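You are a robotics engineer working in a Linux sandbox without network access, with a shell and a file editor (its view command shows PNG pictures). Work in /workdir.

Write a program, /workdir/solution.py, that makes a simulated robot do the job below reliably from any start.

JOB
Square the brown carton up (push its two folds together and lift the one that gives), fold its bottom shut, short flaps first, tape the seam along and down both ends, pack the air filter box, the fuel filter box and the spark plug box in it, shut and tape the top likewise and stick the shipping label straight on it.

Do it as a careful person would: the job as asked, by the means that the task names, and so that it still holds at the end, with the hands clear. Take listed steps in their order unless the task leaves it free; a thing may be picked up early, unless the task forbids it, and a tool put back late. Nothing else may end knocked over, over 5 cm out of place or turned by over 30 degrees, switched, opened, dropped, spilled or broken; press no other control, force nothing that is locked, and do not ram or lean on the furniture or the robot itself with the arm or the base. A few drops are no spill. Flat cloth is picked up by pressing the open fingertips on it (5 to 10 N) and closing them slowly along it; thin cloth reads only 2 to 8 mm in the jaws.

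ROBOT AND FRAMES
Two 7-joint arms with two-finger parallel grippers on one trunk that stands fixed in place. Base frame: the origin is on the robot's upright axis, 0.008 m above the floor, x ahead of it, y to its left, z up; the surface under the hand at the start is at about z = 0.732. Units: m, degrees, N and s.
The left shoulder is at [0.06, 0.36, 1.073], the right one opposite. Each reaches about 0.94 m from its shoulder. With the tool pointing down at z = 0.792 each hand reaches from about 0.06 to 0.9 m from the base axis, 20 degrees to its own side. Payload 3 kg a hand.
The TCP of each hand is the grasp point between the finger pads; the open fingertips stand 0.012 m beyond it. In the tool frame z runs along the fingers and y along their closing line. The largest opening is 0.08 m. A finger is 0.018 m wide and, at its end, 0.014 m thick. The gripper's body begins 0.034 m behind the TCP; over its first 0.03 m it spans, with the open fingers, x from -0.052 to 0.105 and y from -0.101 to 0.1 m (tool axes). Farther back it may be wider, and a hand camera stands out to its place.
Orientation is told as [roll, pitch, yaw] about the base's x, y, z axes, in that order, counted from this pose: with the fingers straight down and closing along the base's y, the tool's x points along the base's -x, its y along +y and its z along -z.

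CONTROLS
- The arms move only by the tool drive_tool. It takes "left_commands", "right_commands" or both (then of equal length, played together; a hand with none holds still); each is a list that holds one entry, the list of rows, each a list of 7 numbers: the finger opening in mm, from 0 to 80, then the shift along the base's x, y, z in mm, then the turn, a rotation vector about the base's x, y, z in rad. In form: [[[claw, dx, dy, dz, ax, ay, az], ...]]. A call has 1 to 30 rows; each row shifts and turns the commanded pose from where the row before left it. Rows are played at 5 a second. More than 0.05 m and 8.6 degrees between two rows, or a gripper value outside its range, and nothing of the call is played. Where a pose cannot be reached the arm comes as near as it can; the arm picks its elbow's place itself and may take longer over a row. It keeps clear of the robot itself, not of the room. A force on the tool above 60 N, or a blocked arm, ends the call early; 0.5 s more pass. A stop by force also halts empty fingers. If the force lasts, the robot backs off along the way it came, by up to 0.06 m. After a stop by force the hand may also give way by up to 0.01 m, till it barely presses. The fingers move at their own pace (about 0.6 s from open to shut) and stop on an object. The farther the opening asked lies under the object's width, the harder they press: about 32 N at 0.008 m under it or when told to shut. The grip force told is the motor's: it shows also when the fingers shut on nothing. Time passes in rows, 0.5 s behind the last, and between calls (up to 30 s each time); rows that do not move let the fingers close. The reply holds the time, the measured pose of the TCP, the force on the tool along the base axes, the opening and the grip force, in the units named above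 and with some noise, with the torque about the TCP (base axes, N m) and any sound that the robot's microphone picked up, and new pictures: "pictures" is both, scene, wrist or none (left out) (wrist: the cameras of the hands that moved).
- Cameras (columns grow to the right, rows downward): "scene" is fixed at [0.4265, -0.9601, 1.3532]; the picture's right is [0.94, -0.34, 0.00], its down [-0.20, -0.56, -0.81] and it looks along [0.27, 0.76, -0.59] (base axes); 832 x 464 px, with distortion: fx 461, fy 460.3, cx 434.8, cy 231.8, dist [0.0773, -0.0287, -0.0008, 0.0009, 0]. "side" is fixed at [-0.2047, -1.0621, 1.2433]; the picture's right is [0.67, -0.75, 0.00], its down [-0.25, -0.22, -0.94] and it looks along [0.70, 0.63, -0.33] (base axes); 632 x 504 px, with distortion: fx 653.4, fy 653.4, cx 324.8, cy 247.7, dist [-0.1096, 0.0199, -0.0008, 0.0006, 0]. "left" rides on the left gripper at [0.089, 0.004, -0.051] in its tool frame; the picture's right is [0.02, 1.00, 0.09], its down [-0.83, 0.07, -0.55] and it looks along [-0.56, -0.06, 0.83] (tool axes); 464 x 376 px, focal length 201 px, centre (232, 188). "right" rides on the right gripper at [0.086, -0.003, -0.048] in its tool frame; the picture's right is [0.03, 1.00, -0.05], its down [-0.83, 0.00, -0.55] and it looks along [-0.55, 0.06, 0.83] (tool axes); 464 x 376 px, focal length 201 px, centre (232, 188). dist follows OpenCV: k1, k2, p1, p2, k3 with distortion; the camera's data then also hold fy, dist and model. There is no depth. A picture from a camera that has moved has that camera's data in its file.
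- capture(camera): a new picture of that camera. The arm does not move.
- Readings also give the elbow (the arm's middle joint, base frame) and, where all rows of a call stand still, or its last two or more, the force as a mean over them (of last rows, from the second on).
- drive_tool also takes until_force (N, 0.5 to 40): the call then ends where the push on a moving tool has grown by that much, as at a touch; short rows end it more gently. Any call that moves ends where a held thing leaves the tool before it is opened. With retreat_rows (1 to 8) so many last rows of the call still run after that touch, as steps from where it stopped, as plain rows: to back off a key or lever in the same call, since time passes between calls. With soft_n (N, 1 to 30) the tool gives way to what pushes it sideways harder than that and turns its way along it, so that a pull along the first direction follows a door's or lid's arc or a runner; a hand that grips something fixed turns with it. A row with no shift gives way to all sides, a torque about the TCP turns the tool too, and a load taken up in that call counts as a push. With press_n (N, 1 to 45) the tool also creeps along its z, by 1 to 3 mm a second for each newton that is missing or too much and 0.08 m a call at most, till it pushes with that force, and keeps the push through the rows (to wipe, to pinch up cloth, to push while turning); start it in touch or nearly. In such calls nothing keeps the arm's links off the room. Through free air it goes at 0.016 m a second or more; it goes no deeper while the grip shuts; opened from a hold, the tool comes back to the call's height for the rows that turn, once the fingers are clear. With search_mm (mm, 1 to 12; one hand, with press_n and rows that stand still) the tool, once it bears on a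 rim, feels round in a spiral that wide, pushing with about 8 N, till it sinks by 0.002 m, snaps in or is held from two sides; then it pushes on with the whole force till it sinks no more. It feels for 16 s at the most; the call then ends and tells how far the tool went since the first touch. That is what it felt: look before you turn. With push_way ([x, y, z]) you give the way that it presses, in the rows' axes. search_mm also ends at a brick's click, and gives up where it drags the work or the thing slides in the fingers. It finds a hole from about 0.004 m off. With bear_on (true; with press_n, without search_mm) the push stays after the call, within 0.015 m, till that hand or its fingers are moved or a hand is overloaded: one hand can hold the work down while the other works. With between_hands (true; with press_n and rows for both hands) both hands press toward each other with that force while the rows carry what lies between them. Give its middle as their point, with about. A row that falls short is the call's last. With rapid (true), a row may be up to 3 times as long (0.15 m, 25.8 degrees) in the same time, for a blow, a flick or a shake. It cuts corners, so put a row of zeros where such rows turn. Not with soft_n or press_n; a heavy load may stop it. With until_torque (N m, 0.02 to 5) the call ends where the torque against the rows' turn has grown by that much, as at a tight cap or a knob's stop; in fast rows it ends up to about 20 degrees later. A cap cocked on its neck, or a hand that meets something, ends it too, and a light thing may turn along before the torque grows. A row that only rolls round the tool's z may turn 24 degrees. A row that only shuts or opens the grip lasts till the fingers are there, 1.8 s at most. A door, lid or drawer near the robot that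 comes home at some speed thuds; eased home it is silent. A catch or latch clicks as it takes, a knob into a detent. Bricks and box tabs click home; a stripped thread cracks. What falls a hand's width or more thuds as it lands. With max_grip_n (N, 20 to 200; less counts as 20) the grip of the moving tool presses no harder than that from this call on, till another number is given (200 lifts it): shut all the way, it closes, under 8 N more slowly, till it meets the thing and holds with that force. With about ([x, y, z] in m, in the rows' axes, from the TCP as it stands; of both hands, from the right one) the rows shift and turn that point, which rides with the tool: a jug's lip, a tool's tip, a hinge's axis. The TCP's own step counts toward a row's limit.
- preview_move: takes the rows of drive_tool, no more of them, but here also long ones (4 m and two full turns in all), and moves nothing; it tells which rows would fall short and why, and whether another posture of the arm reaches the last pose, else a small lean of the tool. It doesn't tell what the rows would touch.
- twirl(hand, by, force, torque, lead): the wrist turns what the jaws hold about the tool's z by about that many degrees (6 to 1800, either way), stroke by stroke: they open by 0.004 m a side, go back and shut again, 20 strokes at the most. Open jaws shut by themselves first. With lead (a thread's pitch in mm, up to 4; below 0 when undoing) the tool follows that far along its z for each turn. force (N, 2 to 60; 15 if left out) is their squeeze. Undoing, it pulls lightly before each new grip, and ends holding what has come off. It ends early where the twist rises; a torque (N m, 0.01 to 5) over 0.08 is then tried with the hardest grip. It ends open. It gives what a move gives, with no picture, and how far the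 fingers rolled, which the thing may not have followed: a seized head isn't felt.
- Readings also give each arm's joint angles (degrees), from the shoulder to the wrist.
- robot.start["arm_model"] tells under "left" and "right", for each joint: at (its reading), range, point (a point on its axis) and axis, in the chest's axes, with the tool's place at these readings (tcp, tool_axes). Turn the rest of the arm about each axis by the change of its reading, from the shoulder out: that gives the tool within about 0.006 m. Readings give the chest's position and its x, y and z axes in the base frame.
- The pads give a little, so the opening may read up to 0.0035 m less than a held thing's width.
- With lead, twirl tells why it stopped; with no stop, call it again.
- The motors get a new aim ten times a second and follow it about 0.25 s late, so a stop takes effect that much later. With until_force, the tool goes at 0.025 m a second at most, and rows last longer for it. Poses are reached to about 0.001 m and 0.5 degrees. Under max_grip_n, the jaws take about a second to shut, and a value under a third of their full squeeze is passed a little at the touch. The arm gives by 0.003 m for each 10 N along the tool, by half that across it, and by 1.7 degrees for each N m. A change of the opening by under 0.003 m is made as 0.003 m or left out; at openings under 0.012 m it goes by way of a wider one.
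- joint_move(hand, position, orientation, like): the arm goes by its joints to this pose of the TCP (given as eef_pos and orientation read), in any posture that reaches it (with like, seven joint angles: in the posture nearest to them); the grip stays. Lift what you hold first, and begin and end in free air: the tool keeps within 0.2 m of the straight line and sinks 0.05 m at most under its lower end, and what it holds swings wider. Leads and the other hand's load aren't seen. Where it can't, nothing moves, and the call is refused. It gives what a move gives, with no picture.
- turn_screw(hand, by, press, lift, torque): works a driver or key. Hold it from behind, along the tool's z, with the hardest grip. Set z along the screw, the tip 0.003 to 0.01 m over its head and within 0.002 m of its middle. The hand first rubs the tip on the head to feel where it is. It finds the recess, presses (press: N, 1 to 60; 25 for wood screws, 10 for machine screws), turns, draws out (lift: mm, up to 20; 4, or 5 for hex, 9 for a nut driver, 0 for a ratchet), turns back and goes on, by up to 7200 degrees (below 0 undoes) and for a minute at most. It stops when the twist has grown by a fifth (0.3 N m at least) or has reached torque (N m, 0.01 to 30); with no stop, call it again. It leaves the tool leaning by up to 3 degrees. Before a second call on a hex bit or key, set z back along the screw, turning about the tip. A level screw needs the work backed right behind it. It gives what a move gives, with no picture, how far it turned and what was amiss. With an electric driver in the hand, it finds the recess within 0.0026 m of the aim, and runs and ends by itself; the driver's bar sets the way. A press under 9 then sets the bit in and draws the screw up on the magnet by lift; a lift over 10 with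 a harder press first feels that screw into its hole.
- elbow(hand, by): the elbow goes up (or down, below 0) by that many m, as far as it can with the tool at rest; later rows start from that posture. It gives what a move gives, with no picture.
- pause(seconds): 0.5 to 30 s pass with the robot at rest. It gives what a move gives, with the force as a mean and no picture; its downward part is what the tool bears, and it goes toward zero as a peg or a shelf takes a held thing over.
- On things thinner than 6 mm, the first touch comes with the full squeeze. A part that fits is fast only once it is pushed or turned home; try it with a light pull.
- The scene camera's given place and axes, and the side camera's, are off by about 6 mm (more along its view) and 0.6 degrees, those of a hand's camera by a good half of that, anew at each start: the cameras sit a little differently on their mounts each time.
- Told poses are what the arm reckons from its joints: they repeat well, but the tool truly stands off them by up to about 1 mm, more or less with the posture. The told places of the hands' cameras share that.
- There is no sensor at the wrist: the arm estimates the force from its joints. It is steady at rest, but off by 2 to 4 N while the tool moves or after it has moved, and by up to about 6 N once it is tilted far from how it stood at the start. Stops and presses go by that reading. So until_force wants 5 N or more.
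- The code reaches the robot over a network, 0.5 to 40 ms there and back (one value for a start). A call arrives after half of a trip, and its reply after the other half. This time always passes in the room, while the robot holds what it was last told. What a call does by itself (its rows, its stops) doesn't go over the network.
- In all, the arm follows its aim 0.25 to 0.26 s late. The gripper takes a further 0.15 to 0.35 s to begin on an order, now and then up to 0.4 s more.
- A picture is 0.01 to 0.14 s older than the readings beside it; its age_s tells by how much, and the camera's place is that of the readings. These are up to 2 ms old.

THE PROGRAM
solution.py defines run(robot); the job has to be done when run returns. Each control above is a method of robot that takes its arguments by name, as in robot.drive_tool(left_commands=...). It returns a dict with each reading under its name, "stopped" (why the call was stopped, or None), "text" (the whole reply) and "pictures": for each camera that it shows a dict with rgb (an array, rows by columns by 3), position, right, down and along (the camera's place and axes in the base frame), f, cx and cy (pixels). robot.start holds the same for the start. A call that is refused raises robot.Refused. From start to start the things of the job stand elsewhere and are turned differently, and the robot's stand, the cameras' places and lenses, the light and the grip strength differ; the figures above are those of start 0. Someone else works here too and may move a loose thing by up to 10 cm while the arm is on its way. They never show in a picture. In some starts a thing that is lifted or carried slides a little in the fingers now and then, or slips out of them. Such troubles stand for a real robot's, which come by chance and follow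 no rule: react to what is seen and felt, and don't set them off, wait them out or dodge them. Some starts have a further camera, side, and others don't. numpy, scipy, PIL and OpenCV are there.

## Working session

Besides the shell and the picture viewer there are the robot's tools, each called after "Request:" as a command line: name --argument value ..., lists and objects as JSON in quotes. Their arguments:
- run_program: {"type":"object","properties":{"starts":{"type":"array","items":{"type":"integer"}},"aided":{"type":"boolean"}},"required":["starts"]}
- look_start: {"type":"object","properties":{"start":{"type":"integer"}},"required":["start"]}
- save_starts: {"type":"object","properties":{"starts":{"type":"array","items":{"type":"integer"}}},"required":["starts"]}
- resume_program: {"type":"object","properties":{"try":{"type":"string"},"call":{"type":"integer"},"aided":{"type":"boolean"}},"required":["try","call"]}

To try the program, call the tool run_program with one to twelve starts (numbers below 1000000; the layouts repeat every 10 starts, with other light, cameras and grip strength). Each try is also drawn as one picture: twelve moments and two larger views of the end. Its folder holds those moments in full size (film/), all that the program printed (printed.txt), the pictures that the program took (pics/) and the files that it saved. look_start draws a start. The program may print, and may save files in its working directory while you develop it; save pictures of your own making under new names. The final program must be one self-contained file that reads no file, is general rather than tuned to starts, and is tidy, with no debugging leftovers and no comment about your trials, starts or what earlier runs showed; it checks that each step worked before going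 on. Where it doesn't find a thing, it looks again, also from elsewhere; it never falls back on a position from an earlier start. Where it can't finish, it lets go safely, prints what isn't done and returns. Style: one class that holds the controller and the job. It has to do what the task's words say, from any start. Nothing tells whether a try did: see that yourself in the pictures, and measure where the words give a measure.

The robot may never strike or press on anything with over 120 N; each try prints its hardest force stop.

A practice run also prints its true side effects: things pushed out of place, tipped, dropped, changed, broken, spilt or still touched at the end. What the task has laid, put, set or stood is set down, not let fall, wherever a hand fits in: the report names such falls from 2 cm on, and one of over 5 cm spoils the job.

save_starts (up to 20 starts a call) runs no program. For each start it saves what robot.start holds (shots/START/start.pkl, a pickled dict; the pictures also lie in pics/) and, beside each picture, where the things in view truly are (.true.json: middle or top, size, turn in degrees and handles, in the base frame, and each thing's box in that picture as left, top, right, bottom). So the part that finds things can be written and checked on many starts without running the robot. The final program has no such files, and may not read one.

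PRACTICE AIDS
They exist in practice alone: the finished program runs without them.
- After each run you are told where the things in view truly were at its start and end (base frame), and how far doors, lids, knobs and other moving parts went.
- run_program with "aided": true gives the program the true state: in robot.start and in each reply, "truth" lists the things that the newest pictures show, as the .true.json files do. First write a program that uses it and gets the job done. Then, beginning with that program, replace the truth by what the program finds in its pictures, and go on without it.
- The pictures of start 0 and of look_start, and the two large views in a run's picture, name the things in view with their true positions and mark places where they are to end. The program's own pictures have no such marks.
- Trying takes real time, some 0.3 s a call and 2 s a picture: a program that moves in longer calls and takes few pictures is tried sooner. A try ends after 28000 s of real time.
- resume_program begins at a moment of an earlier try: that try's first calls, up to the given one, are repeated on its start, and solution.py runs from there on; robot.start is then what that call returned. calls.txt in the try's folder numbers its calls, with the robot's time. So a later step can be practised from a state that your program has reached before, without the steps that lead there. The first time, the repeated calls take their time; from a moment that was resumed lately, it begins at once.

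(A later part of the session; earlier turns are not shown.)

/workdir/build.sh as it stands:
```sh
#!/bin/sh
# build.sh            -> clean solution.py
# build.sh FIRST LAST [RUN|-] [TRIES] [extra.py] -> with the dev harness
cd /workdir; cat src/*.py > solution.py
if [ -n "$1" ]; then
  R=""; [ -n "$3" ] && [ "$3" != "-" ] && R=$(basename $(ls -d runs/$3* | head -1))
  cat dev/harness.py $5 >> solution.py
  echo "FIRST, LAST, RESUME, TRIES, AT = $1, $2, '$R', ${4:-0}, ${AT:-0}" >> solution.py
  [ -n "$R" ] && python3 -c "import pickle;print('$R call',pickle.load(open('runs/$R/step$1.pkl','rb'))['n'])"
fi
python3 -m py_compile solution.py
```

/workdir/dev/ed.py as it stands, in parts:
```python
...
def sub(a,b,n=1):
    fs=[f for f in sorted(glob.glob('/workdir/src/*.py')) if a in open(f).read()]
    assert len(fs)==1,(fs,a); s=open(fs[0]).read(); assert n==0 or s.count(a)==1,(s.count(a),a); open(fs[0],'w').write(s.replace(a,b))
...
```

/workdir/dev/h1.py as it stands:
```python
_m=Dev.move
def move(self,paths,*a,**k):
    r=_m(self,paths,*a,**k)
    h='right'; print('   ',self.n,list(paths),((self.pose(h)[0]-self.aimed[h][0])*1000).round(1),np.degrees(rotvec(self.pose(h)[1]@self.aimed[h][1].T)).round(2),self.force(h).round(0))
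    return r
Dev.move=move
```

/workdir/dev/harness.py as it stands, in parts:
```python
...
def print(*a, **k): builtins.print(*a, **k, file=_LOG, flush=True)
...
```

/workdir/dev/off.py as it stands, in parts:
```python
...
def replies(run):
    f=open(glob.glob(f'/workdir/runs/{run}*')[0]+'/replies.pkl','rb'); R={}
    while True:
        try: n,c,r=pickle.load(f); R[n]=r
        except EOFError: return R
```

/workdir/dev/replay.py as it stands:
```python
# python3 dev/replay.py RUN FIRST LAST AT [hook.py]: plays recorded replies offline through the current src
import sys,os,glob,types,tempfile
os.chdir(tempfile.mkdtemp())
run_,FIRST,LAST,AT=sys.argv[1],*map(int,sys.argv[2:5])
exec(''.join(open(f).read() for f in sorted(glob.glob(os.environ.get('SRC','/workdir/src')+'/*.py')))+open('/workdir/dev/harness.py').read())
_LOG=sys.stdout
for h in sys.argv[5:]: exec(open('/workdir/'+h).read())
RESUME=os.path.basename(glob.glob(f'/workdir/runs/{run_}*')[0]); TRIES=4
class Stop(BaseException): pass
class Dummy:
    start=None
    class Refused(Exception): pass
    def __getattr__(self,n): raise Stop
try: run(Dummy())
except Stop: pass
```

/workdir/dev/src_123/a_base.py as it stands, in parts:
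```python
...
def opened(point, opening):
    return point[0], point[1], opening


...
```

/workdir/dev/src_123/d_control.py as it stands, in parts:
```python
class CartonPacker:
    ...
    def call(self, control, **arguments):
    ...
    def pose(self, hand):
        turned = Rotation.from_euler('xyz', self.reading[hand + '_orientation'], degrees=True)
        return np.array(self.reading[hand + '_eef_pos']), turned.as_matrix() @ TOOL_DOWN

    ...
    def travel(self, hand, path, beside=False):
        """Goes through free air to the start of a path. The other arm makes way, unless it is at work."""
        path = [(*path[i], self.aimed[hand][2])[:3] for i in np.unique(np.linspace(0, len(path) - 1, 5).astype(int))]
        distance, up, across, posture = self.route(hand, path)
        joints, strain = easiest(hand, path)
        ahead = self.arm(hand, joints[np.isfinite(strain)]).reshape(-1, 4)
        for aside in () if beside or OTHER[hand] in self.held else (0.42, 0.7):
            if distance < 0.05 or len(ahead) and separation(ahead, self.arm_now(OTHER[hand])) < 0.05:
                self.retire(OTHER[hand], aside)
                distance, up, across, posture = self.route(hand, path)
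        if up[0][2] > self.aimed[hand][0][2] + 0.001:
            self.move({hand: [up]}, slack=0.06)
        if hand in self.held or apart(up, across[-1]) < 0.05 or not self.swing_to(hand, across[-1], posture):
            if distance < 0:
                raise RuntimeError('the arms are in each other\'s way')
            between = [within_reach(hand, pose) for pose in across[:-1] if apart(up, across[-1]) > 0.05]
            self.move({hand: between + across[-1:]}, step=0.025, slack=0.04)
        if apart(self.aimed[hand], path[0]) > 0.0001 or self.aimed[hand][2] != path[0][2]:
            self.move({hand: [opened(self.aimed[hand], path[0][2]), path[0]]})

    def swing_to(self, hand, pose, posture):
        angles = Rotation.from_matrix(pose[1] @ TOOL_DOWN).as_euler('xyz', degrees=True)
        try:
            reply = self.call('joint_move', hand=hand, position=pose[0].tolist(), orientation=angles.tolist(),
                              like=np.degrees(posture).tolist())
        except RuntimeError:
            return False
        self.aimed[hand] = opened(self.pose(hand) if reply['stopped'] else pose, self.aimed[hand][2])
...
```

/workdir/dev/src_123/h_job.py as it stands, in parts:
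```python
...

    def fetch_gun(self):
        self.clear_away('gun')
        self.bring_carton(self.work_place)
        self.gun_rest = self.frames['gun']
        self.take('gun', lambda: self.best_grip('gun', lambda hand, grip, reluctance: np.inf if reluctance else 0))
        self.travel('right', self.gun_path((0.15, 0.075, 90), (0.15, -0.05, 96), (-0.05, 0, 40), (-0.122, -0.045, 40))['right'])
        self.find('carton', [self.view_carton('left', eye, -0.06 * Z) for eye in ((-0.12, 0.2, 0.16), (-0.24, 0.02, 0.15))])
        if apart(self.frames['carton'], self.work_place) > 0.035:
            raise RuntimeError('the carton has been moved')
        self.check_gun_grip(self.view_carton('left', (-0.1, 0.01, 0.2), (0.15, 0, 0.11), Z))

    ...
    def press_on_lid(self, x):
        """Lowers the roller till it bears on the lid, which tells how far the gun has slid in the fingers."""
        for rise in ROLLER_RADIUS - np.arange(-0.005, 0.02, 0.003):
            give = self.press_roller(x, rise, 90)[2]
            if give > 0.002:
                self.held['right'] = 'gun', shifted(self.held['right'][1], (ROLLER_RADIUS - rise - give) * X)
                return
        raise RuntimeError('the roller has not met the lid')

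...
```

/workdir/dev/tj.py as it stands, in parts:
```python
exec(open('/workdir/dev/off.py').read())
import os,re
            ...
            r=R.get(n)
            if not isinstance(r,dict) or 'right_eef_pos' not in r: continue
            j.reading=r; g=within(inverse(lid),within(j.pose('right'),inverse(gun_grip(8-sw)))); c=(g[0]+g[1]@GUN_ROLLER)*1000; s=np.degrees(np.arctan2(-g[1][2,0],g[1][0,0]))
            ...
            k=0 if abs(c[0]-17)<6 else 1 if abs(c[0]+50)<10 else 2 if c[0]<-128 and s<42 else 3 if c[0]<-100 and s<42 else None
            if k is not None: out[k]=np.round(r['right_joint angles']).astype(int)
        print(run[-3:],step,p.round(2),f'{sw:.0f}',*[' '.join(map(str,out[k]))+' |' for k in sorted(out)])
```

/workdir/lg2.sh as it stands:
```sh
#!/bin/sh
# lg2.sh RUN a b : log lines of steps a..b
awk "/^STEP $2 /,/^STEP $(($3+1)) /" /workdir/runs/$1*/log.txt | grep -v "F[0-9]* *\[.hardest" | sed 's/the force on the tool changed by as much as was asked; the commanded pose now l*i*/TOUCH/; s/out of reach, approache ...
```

```bash
cd /workdir && cat src/g_handling.py; W=170 ./lg2.sh 123_start125 1 1 | head -30; ./rp.py 123_start125 48 54 | cut -c1-200;  ./rp.py 123_start125 70 75 | cut -c1-200
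```

```text
    # ------------------------------------------------------------ handling

    def touch(self, hand, way, force=6):
        """Moves on till the tool meets something, and returns where it stands then."""
        if not self.nudge(hand, way, step=0.003, until_force=force):
            raise RuntimeError(f'the {hand} hand felt nothing')
        self.nudge(hand, 0.001 * unit(way), hold=1)
        return self.pose(hand)[0]

    def grip_gently(self, hand, width):
        """Shuts the jaws on a light box a little farther each time, till they just hold it.

        They go by whole millimetres from where they stand; easing the order off at once keeps them from pressing on.
        """
        point, target = self.aimed[hand], 1.02 * width
        for _ in range(12):
            self.grip(hand, width + 6)
            target = 1000 * self.gap(hand) - np.ceil(1000 * self.gap(hand) - target + 0.3)
            self.move({hand: [(point[0], point[1] @ turn(Y, 1.15), target), opened(point, target + 1.3)]}, hold=3)
            if self.squeeze(hand) > 2.2:
                return

    def reach_for(self, name, choose):
        """Sets the open fingers round a thing, by the grip that choose() gives for it as it lies. Returns the hand and the grip."""
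        doubted, confirmed = None, False
        for _ in range(8):
            hand, grip = choose()
            planned, stance = within(self.frames[name], grip), self.stances[name]
            self.travel(hand, [opened(raised(hand, planned, planned[0][2] + 0.09), 80), planned])
            if not self.locate(name, [self.picture(hand)]) and not confirmed:
                self.find(name)
                confirmed = apart(within(self.frames[name], grip), planned) < 0.01
                continue
            goal = within(self.frames[name], grip)
            if apart(goal, planned) > 0.025 or stance != self.stances[name]:
                continue
            self.move({hand: [shifted(goal, 0.03 * Z)]})
            if self.move({hand: [goal]}, until_force=10):
                raise RuntimeError(f'the fingers met something over the {name}')
            if doubted and apart(doubted, goal) < 0.005 or not self.has_moved(name, self.picture(hand)):
                return hand, grip
            doubted = goal
            self.nudge(hand, 0.05 * Z, slack=0.05)
        raise RuntimeError(f'the {name} does not stay where it is seen')

    def take(self, name, choose):
        """Grips a thing and lifts it. Returns the hand."""
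        hand, grip = self.reach_for(name, choose)
        _, axes, half = self.model(name, self.forms[name])[1][0]
        width = 2000 * np.abs(axes[1]) @ half
        if name in GOODS:
            self.grip_gently(hand, width)
        else:
            self.grip(hand, 0)
        if self.squeeze(hand) < 1 or not 0.6 * width < 1000 * self.gap(hand) < width + 22:
            raise RuntimeError(f'the fingers missed the {name}')
        self.held[hand] = name, settled(grip)
        self.homes.setdefault(name, self.frames[name])
        self.nudge(hand, 0.025 * Z, step=0.01)
        return hand

    def best_grip(self, name, bias):
        """The easiest hand and grip for a thing; a bias adds to the cost of each way to take it."""
        grips = self.grips(name)
        costs = self.grip_costs(grips, self.frames[name], self.obstacles(name)) + [bias(*grip) for grip in grips]
        if costs.min() > IMPOSSIBLE:
            raise RuntimeError(f'the {name} cannot be got at')
        return grips[costs.argmin()][:2]

    def put(self, hand, frame):
        """Sets what a hand holds down on the table."""
        name, grip = self.held[hand]
        goal = opened(within(frame, self.release(name, hand, grip, frame)[1]), self.aimed[hand][2])
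        self.travel(hand, [shifted(goal, 0.03 * Z), goal])
        self.move({hand: [shifted(goal, -0.001 * Z)]}, step=0.004, until_force=8)
        self.leave(hand, frame)

    def leave(self, hand, frame):
        """Lets go of a thing that has been set down at a place, and looks where it has come to lie."""
        name, grip = self.held[hand]
        self.let_go(hand, 80 if self.stances[name] else grip[2])
        self.note(name, frame)
        away = shifted(self.aimed[hand], 0.015 * Z - 0.025 * self.aimed[hand][1][:, 2])
        self.move({hand: [away, opened(raised(hand, away, away[0][2] + 0.05), 80)]}, hold=1)
        self.find(name, [self.picture(hand)])

    def let_go(self, hand, opening):
        del self.held[hand]
        self.grip(hand, opening)

    def drag(self, name, goal, presses, force):
        """Slides a thing toward a place, unless it has been moved meanwhile: under the fingertips, or with no force before them."""
        now = self.frames[name]
        costs = sum(self.grip_costs(presses, frame, self.obstacles(name)) for frame in (now, goal))
        if min(costs, default=np.inf) > IMPOSSIBLE:
            raise RuntimeError(f'the {name} cannot be got at')
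        hand, press, _ = presses[costs.argmin()]
        self.find(name, [self.view_from(hand, within(now, press)[0] + 0.26 * Z, within(now, press)[0])])
        if apart(now, self.frames[name]) > 0.03:
            return False
        path = [within(blend(self.frames[name], goal, share), press) for share in np.linspace(0, 1 if force else 1 + 0.01 / apart(now, goal), 6)]
        self.travel(hand, [shifted(path[0], 0.025 * Z)] + path)
        depth = self.touch(hand, -0.04 * Z, min(force, 10))[2] - path[0][0][2] - force / STIFFNESS if force else 0
        self.move({hand: [shifted(point, depth * Z) for point in path]}, step=0.005, swing=2, until_force=force + 20)
        self.nudge(hand, 0.04 * Z, step=0.01)
        self.note(name, goal)
        self.find(name, [self.view_from(hand, path[-1][0] + 0.26 * Z, path[-1][0])])
        if apart(self.frames[name], goal) > 0.5 * apart(now, goal):
            self.clinging.add(name)
        return True

    def draw_near(self, name):
        """Slides a thing to where it can be gripped. A box that clings more to the table than to the fingers is pushed."""
        box = self.model(name, self.forms[name])[2][0]
        if name == 'gun':
            self.drag(name, *self.handy_place(name, lambda way: gun_presses(self.stances[name])), 18)
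        elif name in self.clinging:
            self.drag(name, *self.handy_place(name, lambda way: box_pushes(box, way)), 0)
        else:
            self.drag(name, *self.handy_place(name, lambda way: box_presses(box, way)), 5)

    def relocate(self, name, frame):
        def bias(hand, grip, _):
            return self.release(name, hand, grip, frame)[0]

        self.put(self.take(name, lambda: self.best_grip(name, bias)), frame)

    def flip_gun(self):
        """Turns the upturned gun over, at a place with room for that, in a loose grip that lets it swing."""
        now, work = self.frames['gun'], flipping_work()

        def reluctance(place):
            frame = level_frame(*place, self.table)
            room = clearance(self.burden(frame, *work)[1], self.obstacles('gun'))
            return apart(now, frame) + 0.3 * (apart(now, frame) > 0.001) + (max(0.03 - room, 0) / 0.015) ** 2

        self.boxes['gun'] = []
        places = itertools.product((0.6, 0.7, 0.8), np.arange(-0.75, -0.2, 0.1), range(0, 360, 30))
        place = self.best_place_for(work, [place_of(now), *places], reluctance)
        self.note('gun', now)
        if apart(now, place) > 0.001:
            self.relocate('gun', place)
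        path = flipping_path()
        self.take('gun', lambda: ('right', opened(path[0], 60)))
        self.move(placed(self.frames['gun'], {'right': path[1:]}), step=0.015, swing=5, max_grip_n=20, slack=0.04)
        self.stances['gun'] = 0
        self.leave('right', within(self.frames['gun'], ((path[0][0] + path[-1][0]) * X, turn(Z, 180))))

    def park(self, name, tolerance=0.8):
        """Sees to it that a thing lies flat, out of the way and handy."""
        for _ in range(6):
            now = self.frames[name]
            hard = self.handiness(name, now)
            if hard > 1.5 and self.middle and not self.in_carton(now[0]) and clearance(np.r_[now[0], 0.15], self.boxes['carton']) < 0:
                self.bring_carton(self.place_clear_of(name))
                hard = self.handiness(name, now)
            if hard > 3 if name == 'gun' else hard > tolerance and not self.in_carton(now[0]):
                self.draw_near(name)
            elif name == 'gun' and self.stances[name] == UPSIDE_DOWN:
                self.flip_gun()
            else:
                awkward = self.awkwardness(name, now)
                better = self.parking_place(name) if awkward > tolerance or self.stances[name] else now
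                if not self.stances[name] and self.awkwardness(name, better) > awkward - 0.4:
                    return
                self.relocate(name, better)

    def clear_away(self, name):
        self.find(name)
        self.park(name)

    def back_off(self):
        """Draws the hands back and up. A box or the gun is put back, or else lowered till it rests on something."""
        for hand in sorted(HANDS, key=lambda hand: hand not in self.held):
            with contextlib.suppress(RuntimeError):
                if self.squeeze(hand) > 1 and hand not in self.held:
                    self.grip(hand, min(1000 * self.gap(hand) + 20, 80))
                self.nudge(hand, 0.02 * Z - 0.04 * self.aimed[hand][1][:, 2], step=0.015)
        for hand in [hand for hand, (name, _) in self.held.items() if name != 'label']:
            with contextlib.suppress(RuntimeError):
                self.put(hand, self.frames[self.held[hand][0]])
            if hand in self.held:
                with contextlib.suppress(RuntimeError):
                    self.nudge(hand, (self.table - self.aimed[hand][0][2]) * Z, until_force=7)
            if hand in self.held:
                self.let_go(hand, 70)

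    def attempt(self, step, *arguments, tries=4):
        """Each step begins by looking, so one that fails is begun again."""
        for left in reversed(range(tries)):
            try:
                return step(*arguments)
            except RuntimeError as trouble:
                print(f'{step.__name__}: {trouble}')
                self.back_off()
                if not left:
                    raise RuntimeError(trouble) from None
STEP 1 making room (call 35, t 79, cpu 17)
 [39] fuel f v[37, 39] [0.98] [ 0.833 0.032 -13.687] [1.05] true at [ 1.2 0.7 20.6] yaw -0.3 scale 1.057 tilt 0
 [42] fuel f v[42] [0.94] [ 0.832 0.034 -13.812] [1.05] true at [ 2.1 -1.1 20.6] yaw -0.2 scale 1.057 tilt 0
 [53] drive_tool F2 stopped in row 2 (left hand): the held thing left the tool; the commanded pose is now the measured one []
clear_away: it slipped out of the fingers
 [60] fuel f v[58, 60] [0.99] [ 0.831 0.032 -14.491] [1.05] true at [ 0.7 1.1 20.6] yaw 0.5 scale 1.057 tilt 0
 [63] fuel f v[63] [0.94] [ 0.831 0.034 -13.975] [1.05] true at [ 1.3 -0.8 20.6] yaw -0.0 scale 1.057 tilt 0
 [74] drive_tool F3 stopped in row 2 (left hand): the held thing left the tool; the commanded pose is now the measured one []
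clear_away: it slipped out of the fingers
 [81] fuel f v[79, 81] [1.0] [ 0.818 0.038 -6.91 ] [1.05] true at [ 0.7 0.7 20.6] yaw 0.9 scale 1.057 tilt 0
 [84] fuel f v[84] [0.87] [ 0.818 0.04 -5.772] [1.05] true at [ 1.1 -0.7 20.6] yaw -0.2 scale 1.057 tilt 0
 [98] release fue 44.2 gap 44.2 F 7.2
 [101] fuel f v[101] [0.88] [ 0.805 0.264 -6.731] [1.05] true at [ 1.1 -0.3 20.6] yaw -0.3 scale 1.057 tilt 0
 [105] air fi v[103, 105] [0.97] [ 0.594 0.088 -66.064] [1.05] true at [-0.1 1. 20.6] yaw -0.9 scale 1.064 tilt 0
 [108] air fi v[108] [1.0] [ 0.594 0.088 -66.398] [1.06] true at [ 0.1 1.3 20.6] yaw -0.6 scale 1.064 tilt 0
 [121] release air 58.1 gap 58.2 F 3.3
 [124] air fi v[124] [1.0] [ 0.587 0.336 -65.616] [1.06] true at [ 0. 1.5 20.6] yaw -0.4 scale 1.064 tilt 0
 [128] spark v[126, 128] [1.0] [ 0.684 0.199 -113.06 ] [1.04] true at [-1.9 -0.2 14.6] yaw 0.1 scale 1.059 tilt 0
 [131] spark v[131] [0.91] [ 0.683 0.2 -112.911] [1.05] true at [-1.3 1.3 14.6] yaw -0.1 scale 1.059 tilt 0
 [143] release spa 29.5 gap 29.4 F 2.7
 [146] spark v[146] [1.0] [ 0.707 0.337 -112.871] [1.05] true at [-1.1 1.8 14.6] yaw -0.1 scale 1.059 tilt 0
 [150] gun v[148, 150] [0.95] [ 0.858 -0.524 -27.428] [] true at [ 0.4 0.4 28.6] yaw -0.6
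 [152] gun v[152] [0.97] [ 0.862 -0.526 -27.598] [] true at [-3.8 -0.1 28.6] yaw -0.4
 [164] gun v[164] [0.97] [ 0.804 -0.504 -27.167] [] true at [-4.4 0. 28.6] yaw 0.2
STEP 2 drawing the carton near (call 164, t 269, cpu 25)
48 drive L[0.832 0.033 0.77 ][  0  27 166] F[1 0 0] g49.9/0 R[ 0.45 -0.42  1.04][0 0 0] F[ 1  1 -2] g80.0/0 
49 drive L[0.832 0.034 0.77 ][  0  27 166] F[-1 -1  0] g44.5/2 
50 drive L[0.832 0.034 0.77 ][  0  27 166] F[-1 -1  0] g50.6/0 
51 drive L[0.832 0.034 0.771][  0  27 166] F[0 0 2] g44.2/7 
52 drive L[0.832 0.033 0.795][  0  27 166] F[1 1 0] g44.2/7 
53 drive L[0.832 0.034 0.861][  0  27 166] F[0 0 0] g42.2/0 stopped in row 2 (left hand): the held thing left 
54 drive L[0.815 0.038 0.916][  0  27 166] F[ 2  0 -1] g42.2/0 
70 drive L[0.831 0.035 0.771][  0  27 166] F[1 0 2] g44.5/2 R[ 0.45 -0.42  1.04][0 0 0] F[-1  1 -2] g80.0/0 
71 drive L[0.831 0.035 0.771][  0  27 166] F[1 0 2] g50.6/0 
72 drive L[0.831 0.034 0.771][  0  27 166] F[0 2 5] g44.2/7 
73 drive L[0.83  0.034 0.795][  0  27 166] F[ 0 -1  1] g44.2/7 
74 drive L[0.831 0.034 0.861][  0  27 166] F[1 1 0] g42.2/0 stopped in row 2 (left hand): the held thing left 
75 drive L[0.813 0.039 0.916][  0  27 166] F[0 0 0] g42.2/0 
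```

```bash
cd /workdir && cat dev/ed.py && python3 - <<'EOF'
exec(open('dev/ed.py').read())
sub('''            self.move({hand: [opened(self.aimed[hand], path[0][2]), path[0]]})

''','''            self.move({hand: [opened(self.aimed[hand], path[0][2]), path[0]]})
        if hand in self.held:
            self.zero_aim(hand)

    def zero_aim(self, hand):
        """Takes a hand in free air to be aimed where it stands, as a load and a long way leave it a little off."""
        self.aimed[hand] = opened(self.pose(hand), self.aimed[hand][2])

''')
sub('''(-0.122, -0.045, 40))['right'])
''','''(-0.122, -0.045, 40))['right'])
        with contextlib.suppress(RuntimeError):
            self.call('elbow', hand='right', by=0.2)
        self.zero_aim('right')
''')
sub('''how far the gun has slid in the fingers."""
''','''how far the gun has slid in the fingers."""
        self.zero_aim('right')
''')
sub('''    def fetch_gun(self):
''','''    def fetch_gun(self):
        """Brings the gun over the carton's far end, with the elbow high so that the wrist stays clear of its stops."""
''')
EOF
./build.sh 17 17 123_start125 4 dev/h1.py
```

```text
import glob
def sub(a,b,n=1):
    fs=[f for f in sorted(glob.glob('/workdir/src/*.py')) if a in open(f).read()]
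    assert len(fs)==1,(fs,a); s=open(fs[0]).read(); assert n==0 or s.count(a)==1,(s.count(a),a); open(fs[0],'w').write(s.replace(a,b))
def redef(name,text):
    """replace a function or method by new text ('' deletes it)"""
    import re
    for f in sorted(glob.glob('/workdir/src/*.py')):
        L=open(f).read().split('\n')
        for i,l in enumerate(L):
            m=re.match(r'( *)def '+name+r'\(',l)
            if m and len(m[1])<=4:
                k=i+1
                while k<len(L) and (not L[k].strip() or len(L[k])-len(L[k].lstrip())>len(m[1])): k+=1
                if text:
                    while not L[k-1].strip(): k-=1
                open(f,'w').write('\n'.join(L[:i]+(text.strip('\n').split('\n') if text else [])+L[k:])); return
    raise KeyError(name)
123_start125 call 536
```

Request:
resume_program --try "123_start125" --call 536 --aided true

```text
start 125: the program ran to its end; ended at 1255 s after 65 calls; force stops 0; side effects: none; picture: runs/124_start125/film.png
truly, at the start (base frame, m): brown carton middle [0.7, -0.16, 0.742], turned -59.0 degrees; air filter box middle [0.595, 0.088, 0.761], turned 113.0 degrees; brown carton inside top [0.662, -0.183, 0.818], turned -59.0 degrees; fuel filter box middle [0.834, 0.032, 0.761], turned 166.0 degrees; spark plug box middle [0.685, 0.201, 0.755], turned -113.0 degrees; shipping label middle [0.905, 0.225, 0.815], turned -95.0 degrees; brown carton front bottom flap middle [0.624, -0.206, 0.742], turned to 0.0 degrees (shut 90.0, open 0.0); brown carton left bottom flap middle [0.609, -0.174, 0.748], turned to 0.0 degrees (shut 90.0, open 0.0); brown carton back bottom flap middle [0.701, -0.335, 0.751], turned to 0.0 degrees (shut 90.0, open 0.0); brown carton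 left wall middle [0.682, -0.13, 0.748], turned to 2.0 degrees (shut 90.0, open 0.0); brown carton right bottom flap middle [0.723, -0.363, 0.744], turned to -0.0 degrees (shut 90.0, open 0.0); brown carton back wall middle [0.777, -0.289, 0.751], turned to 178.0 degrees (shut 90.0, open 0.0); brown carton right wall middle [0.796, -0.319, 0.744], turned to 2.0 degrees (shut 90.0, open 0.0); brown carton left top flap middle [0.755, -0.087, 0.748], turned to 0.0 degrees (shut 90.0, open 0.0); brown carton front top flap middle [0.776, -0.115, 0.742], turned to 0.0 degrees (shut 90.0, open 0.0); brown carton back top flap middle [0.854, -0.243, 0.751], turned to 0.0 degrees (shut 90.0, open 0.0)
truly, at the end (base frame, m): brown carton middle [0.659, -0.084, 0.792], turned 163.0 degrees; air filter box middle [0.681, -0.022, 0.766], turned -106.0 degrees; brown carton inside top [0.682, -0.011, 0.748], turned 163.0 degrees; fuel filter box middle [0.68, -0.027, 0.809], turned 73.0 degrees; spark plug box middle [0.617, -0.009, 0.762], turned 74.0 degrees; shipping label middle [0.905, 0.225, 0.815], turned -95.0 degrees; brown carton left top flap middle [0.749, -0.033, 0.839], turned to 90.4 degrees (shut 90.0, open 0.0); brown carton right top flap middle [0.609, 0.013, 0.839], turned to 90.0 degrees (shut 90.0, open 0.0); brown carton front top flap middle [0.671, -0.048, 0.843], turned to 90.3 degrees (shut 90.0, open 0.0); brown carton back top flap middle [0.687, 0.028, 0.843], turned to 90.3 degrees (shut 90.0, open 0.0); brown carton right wall middle [0.572, 0.023, 0.792], turned to 87.5 degrees (shut 90.0, open 0.0); brown carton left wall middle [0.786, -0.042, 0.792], turned to 87.5 degrees (shut 90.0, open 0.0); brown carton back wall middle [0.698, 0.064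, 0.792], turned to 92.5 degrees (shut 90.0, open 0.0); brown carton left bottom flap middle [0.749, -0.033, 0.745], turned to 89.7 degrees (shut 90.0, open 0.0); brown carton right bottom flap middle [0.609, 0.013, 0.745], turned to 89.7 degrees (shut 90.0, open 0.0); brown carton front bottom flap middle [0.671, -0.048, 0.742], turned to 90.0 degrees (shut 90.0, open 0.0)
truly, parts that move: brown carton front bottom flap turns from 90 (shut) to 0 (open) degrees: 0 at the start, -88.4 to 90.4 on the way, 90 at the end; brown carton left bottom flap turns from 90 (shut) to 0 (open) degrees: 0 at the start, 0 to 150.8 on the way, 89.7 at the end; brown carton back bottom flap turns from 90 (shut) to 0 (open) degrees: 0 at the start, -87.3 to 90.3 on the way, 90 at the end; brown carton left wall turns from 90 (shut) to 0 (open) degrees: 2 at the start, 2 to 134.5 on the way, 87.5 at the end; brown carton right bottom flap turns from 90 (shut) to 0 (open) degrees: -0 at the start, -0 to 148.6 on the way, 89.7 at the end; brown carton back wall turns from 90 (shut) to 0 (open) degrees: 178 at the start, 45.5 to 178 on the way, 92.5 at the end; brown carton right wall turns from 90 (shut) to 0 (open) degrees: 2 at the start, 2 to 134.5 on the way, 87.5 at the end; brown carton left top flap turns from 90 (shut) to 0 (open) degrees: 0 at the start, -2.2 to 149.1 on the way, 90.4 at the end
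```

```bash
cd /workdir && cp runs/123_start125/step17.pkl runs/124_start125/ 2>/dev/null; grep -v " gun v" runs/124_start125/log.txt | sed -n 10,24p | cut -c1-150; tail -3 runs/124_start125/log.txt | cut -c1-170; python3 dev/tj.py 124; ./tp.py 124; python3 - <<'EOF'
exec(open('/workdir/dev/off.py').read())
R=replies('124')
for n in range(549,554):
    r=R.get(n)
    if isinstance(r,dict) and 'right_eef_pos' in r: print(n,r['t'],np.round(r['right_eef_pos'],4),np.round(r['right_joint angles']),r['right_elbow'],[l for l in r['text'].splitlines() if not l.startswith(('t:','left','right_','chest'))])
EOF
```

```text
  [558] grip v[558] [0.91, 0.91, 0.9, 0.91, 0.9, 0.91, 0.91, 0.9, 0.92, 0.91, 0.9, 0.91, 0.45, 0.5, 0.47, 0.56] [1.3 0.  0.3] 0.3
    560 ['left'] [ 0.5 -0.1 -0.6] [ 0.01  0.04 -0.1 ] [ 3.  4. -6.]
    561 ['left'] [-0.3  0.  -0.1] [ 0.    0.01 -0.  ] [ 3.  4. -5.]
  [563] confirm 0.93 2
    564 ['right'] [-0.1 -0.3 -0.4] [ 0.15  0.33 -0.21] [ 5.  1. -4.]
    565 ['right'] [ 1.3 -2.2  0.5] [-0.26 -0.98 -0.35] [ 7. -1. -3.]
    566 ['right'] [ 2.4 -2.8  0.5] [-0.34 -1.59 -0.34] [ 8. -0. -4.]
    567 ['right'] [ 1.9 -1.7  1.8] [-0.31 -1.3  -0.16] [ 8. -0. -3.]
    568 ['right'] [ 0.4 -0.1  0.5] [-0.01  0.12 -0.03] [ 2.  2. -4.]
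    569 ['right'] [-0.3  0.   0.3] [-0.01  0.12  0.07] [ 0.  1. -4.]
    570 ['right'] [-0.4 -0.3 -0. ] [-0.02  0.1  -0.03] [ 2.  2. -4.]
    571 ['right'] [-0.1 -0.2  0.8] [-0.    0.15 -0.03] [ 3.  4. -3.]
    572 ['right'] [-0.1 -0.1  3.7] [-0.08  0.24 -0.03] [4. 3. 3.]
    573 ['right'] [ 0.2 -0.2  3.7] [-0.16  0.36 -0.13] [4. 1. 4.]
    574 ['left'] [0.2 0.1 3.5] [-0.06  0.55 -0.15] [4. 0. 6.]
  [597] gun v[597] [0.95] [  0.796  -0.505 -27.931] [] true at [-2.1 -0.6 28.6] yaw -0.1
  [601] carton v[599, 601] [0.94] [  0.678  -0.01  -16.735] [92.4 89.  90.  88.7 90. ] true th 87.5 at [ 0.9  0.6 51.7] yaw -0.2 tilt 0.0 flaps [90, 90, 90, 90]
END (call 601, t 1255, cpu 5)
124 17 [  0.68  -0.01 -16.88] 0 -3 34 24 97 96 52 54 | 3 12 30 136 138 55 -35 | 7 7 35 145 150 57 -40 | 7 14 32 143 147 59 -46 |
124 17 grip 42 swing 0.3: (146,-46,85)F4,0g1 (127,-45,85)F7,1g1R (126,-1,86)F7,1g1R (101,24,90)F1,-0g1R (100,16,90)F0,-0g1 (100,13,90)F1,0g1 (100,11,90)F1,1g1 (16,10,96)F3,8g1RR (15,10,97)F4,10g1 (-46,11,38)F2,10g-2RRR (-47,11,38)F1,10g-2 (-114,9,39)F-2,9g-2RR (-135,-7,40)F2,1g1 (-124,-13,40)F-2,-1g1 (-123,-12,39)F-3,-2g1R (-122,-11,39)F-5,-1g1 (-121,-10,38)F-5,-2g1 (-120,-38,38)F-4,0g1R (-122,-42,48)F3,0g1R (-123,-43,54)F-1,2g1S (-159,-47,60)F1,0g1 (-159,-47,60)F1,0g1 (-159,40,60)F2,-0g1
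549 1155.4 [ 0.842 -0.528  0.794] [-22.  66.  18.  59. -23.  50.  26.] [0.3668, -0.4569, 1.1279] []
550 1156.6 [ 0.842 -0.528  0.861] [-23.  59.  18.  62. -22.  54.  26.] [0.357, -0.456, 1.168] ["right joints allow a turn about the tool's z of: [100.0, -240.0]"]
551 1162.1 [ 0.851 -0.064  1.103] [-23.  61.  62.  71.  42.  36.  78.] [0.361, -0.409, 1.1911] ["right joints allow a turn about the tool's z of: [40.0, -320.0]"]
552 1163.8 [ 0.851 -0.064  1.103] [ 0. 46. 17. 68. 83. 55. 68.] [0.3421, -0.333, 1.2361] ['right hand out of reach, approached as far as the arm can: row 1']
553 1166.8 [ 0.851 -0.064  1.102] [ 0. 46. 18. 68. 83. 55. 68.] [0.3421, -0.333, 1.2361] []
```

```bash
cd /workdir && ./build.sh 0 23 - 4 && df -h /workdir | tail -1 && du -sh runs
```

```text
/dev/vda        252G   17G   65G  21% /
14G	runs
```

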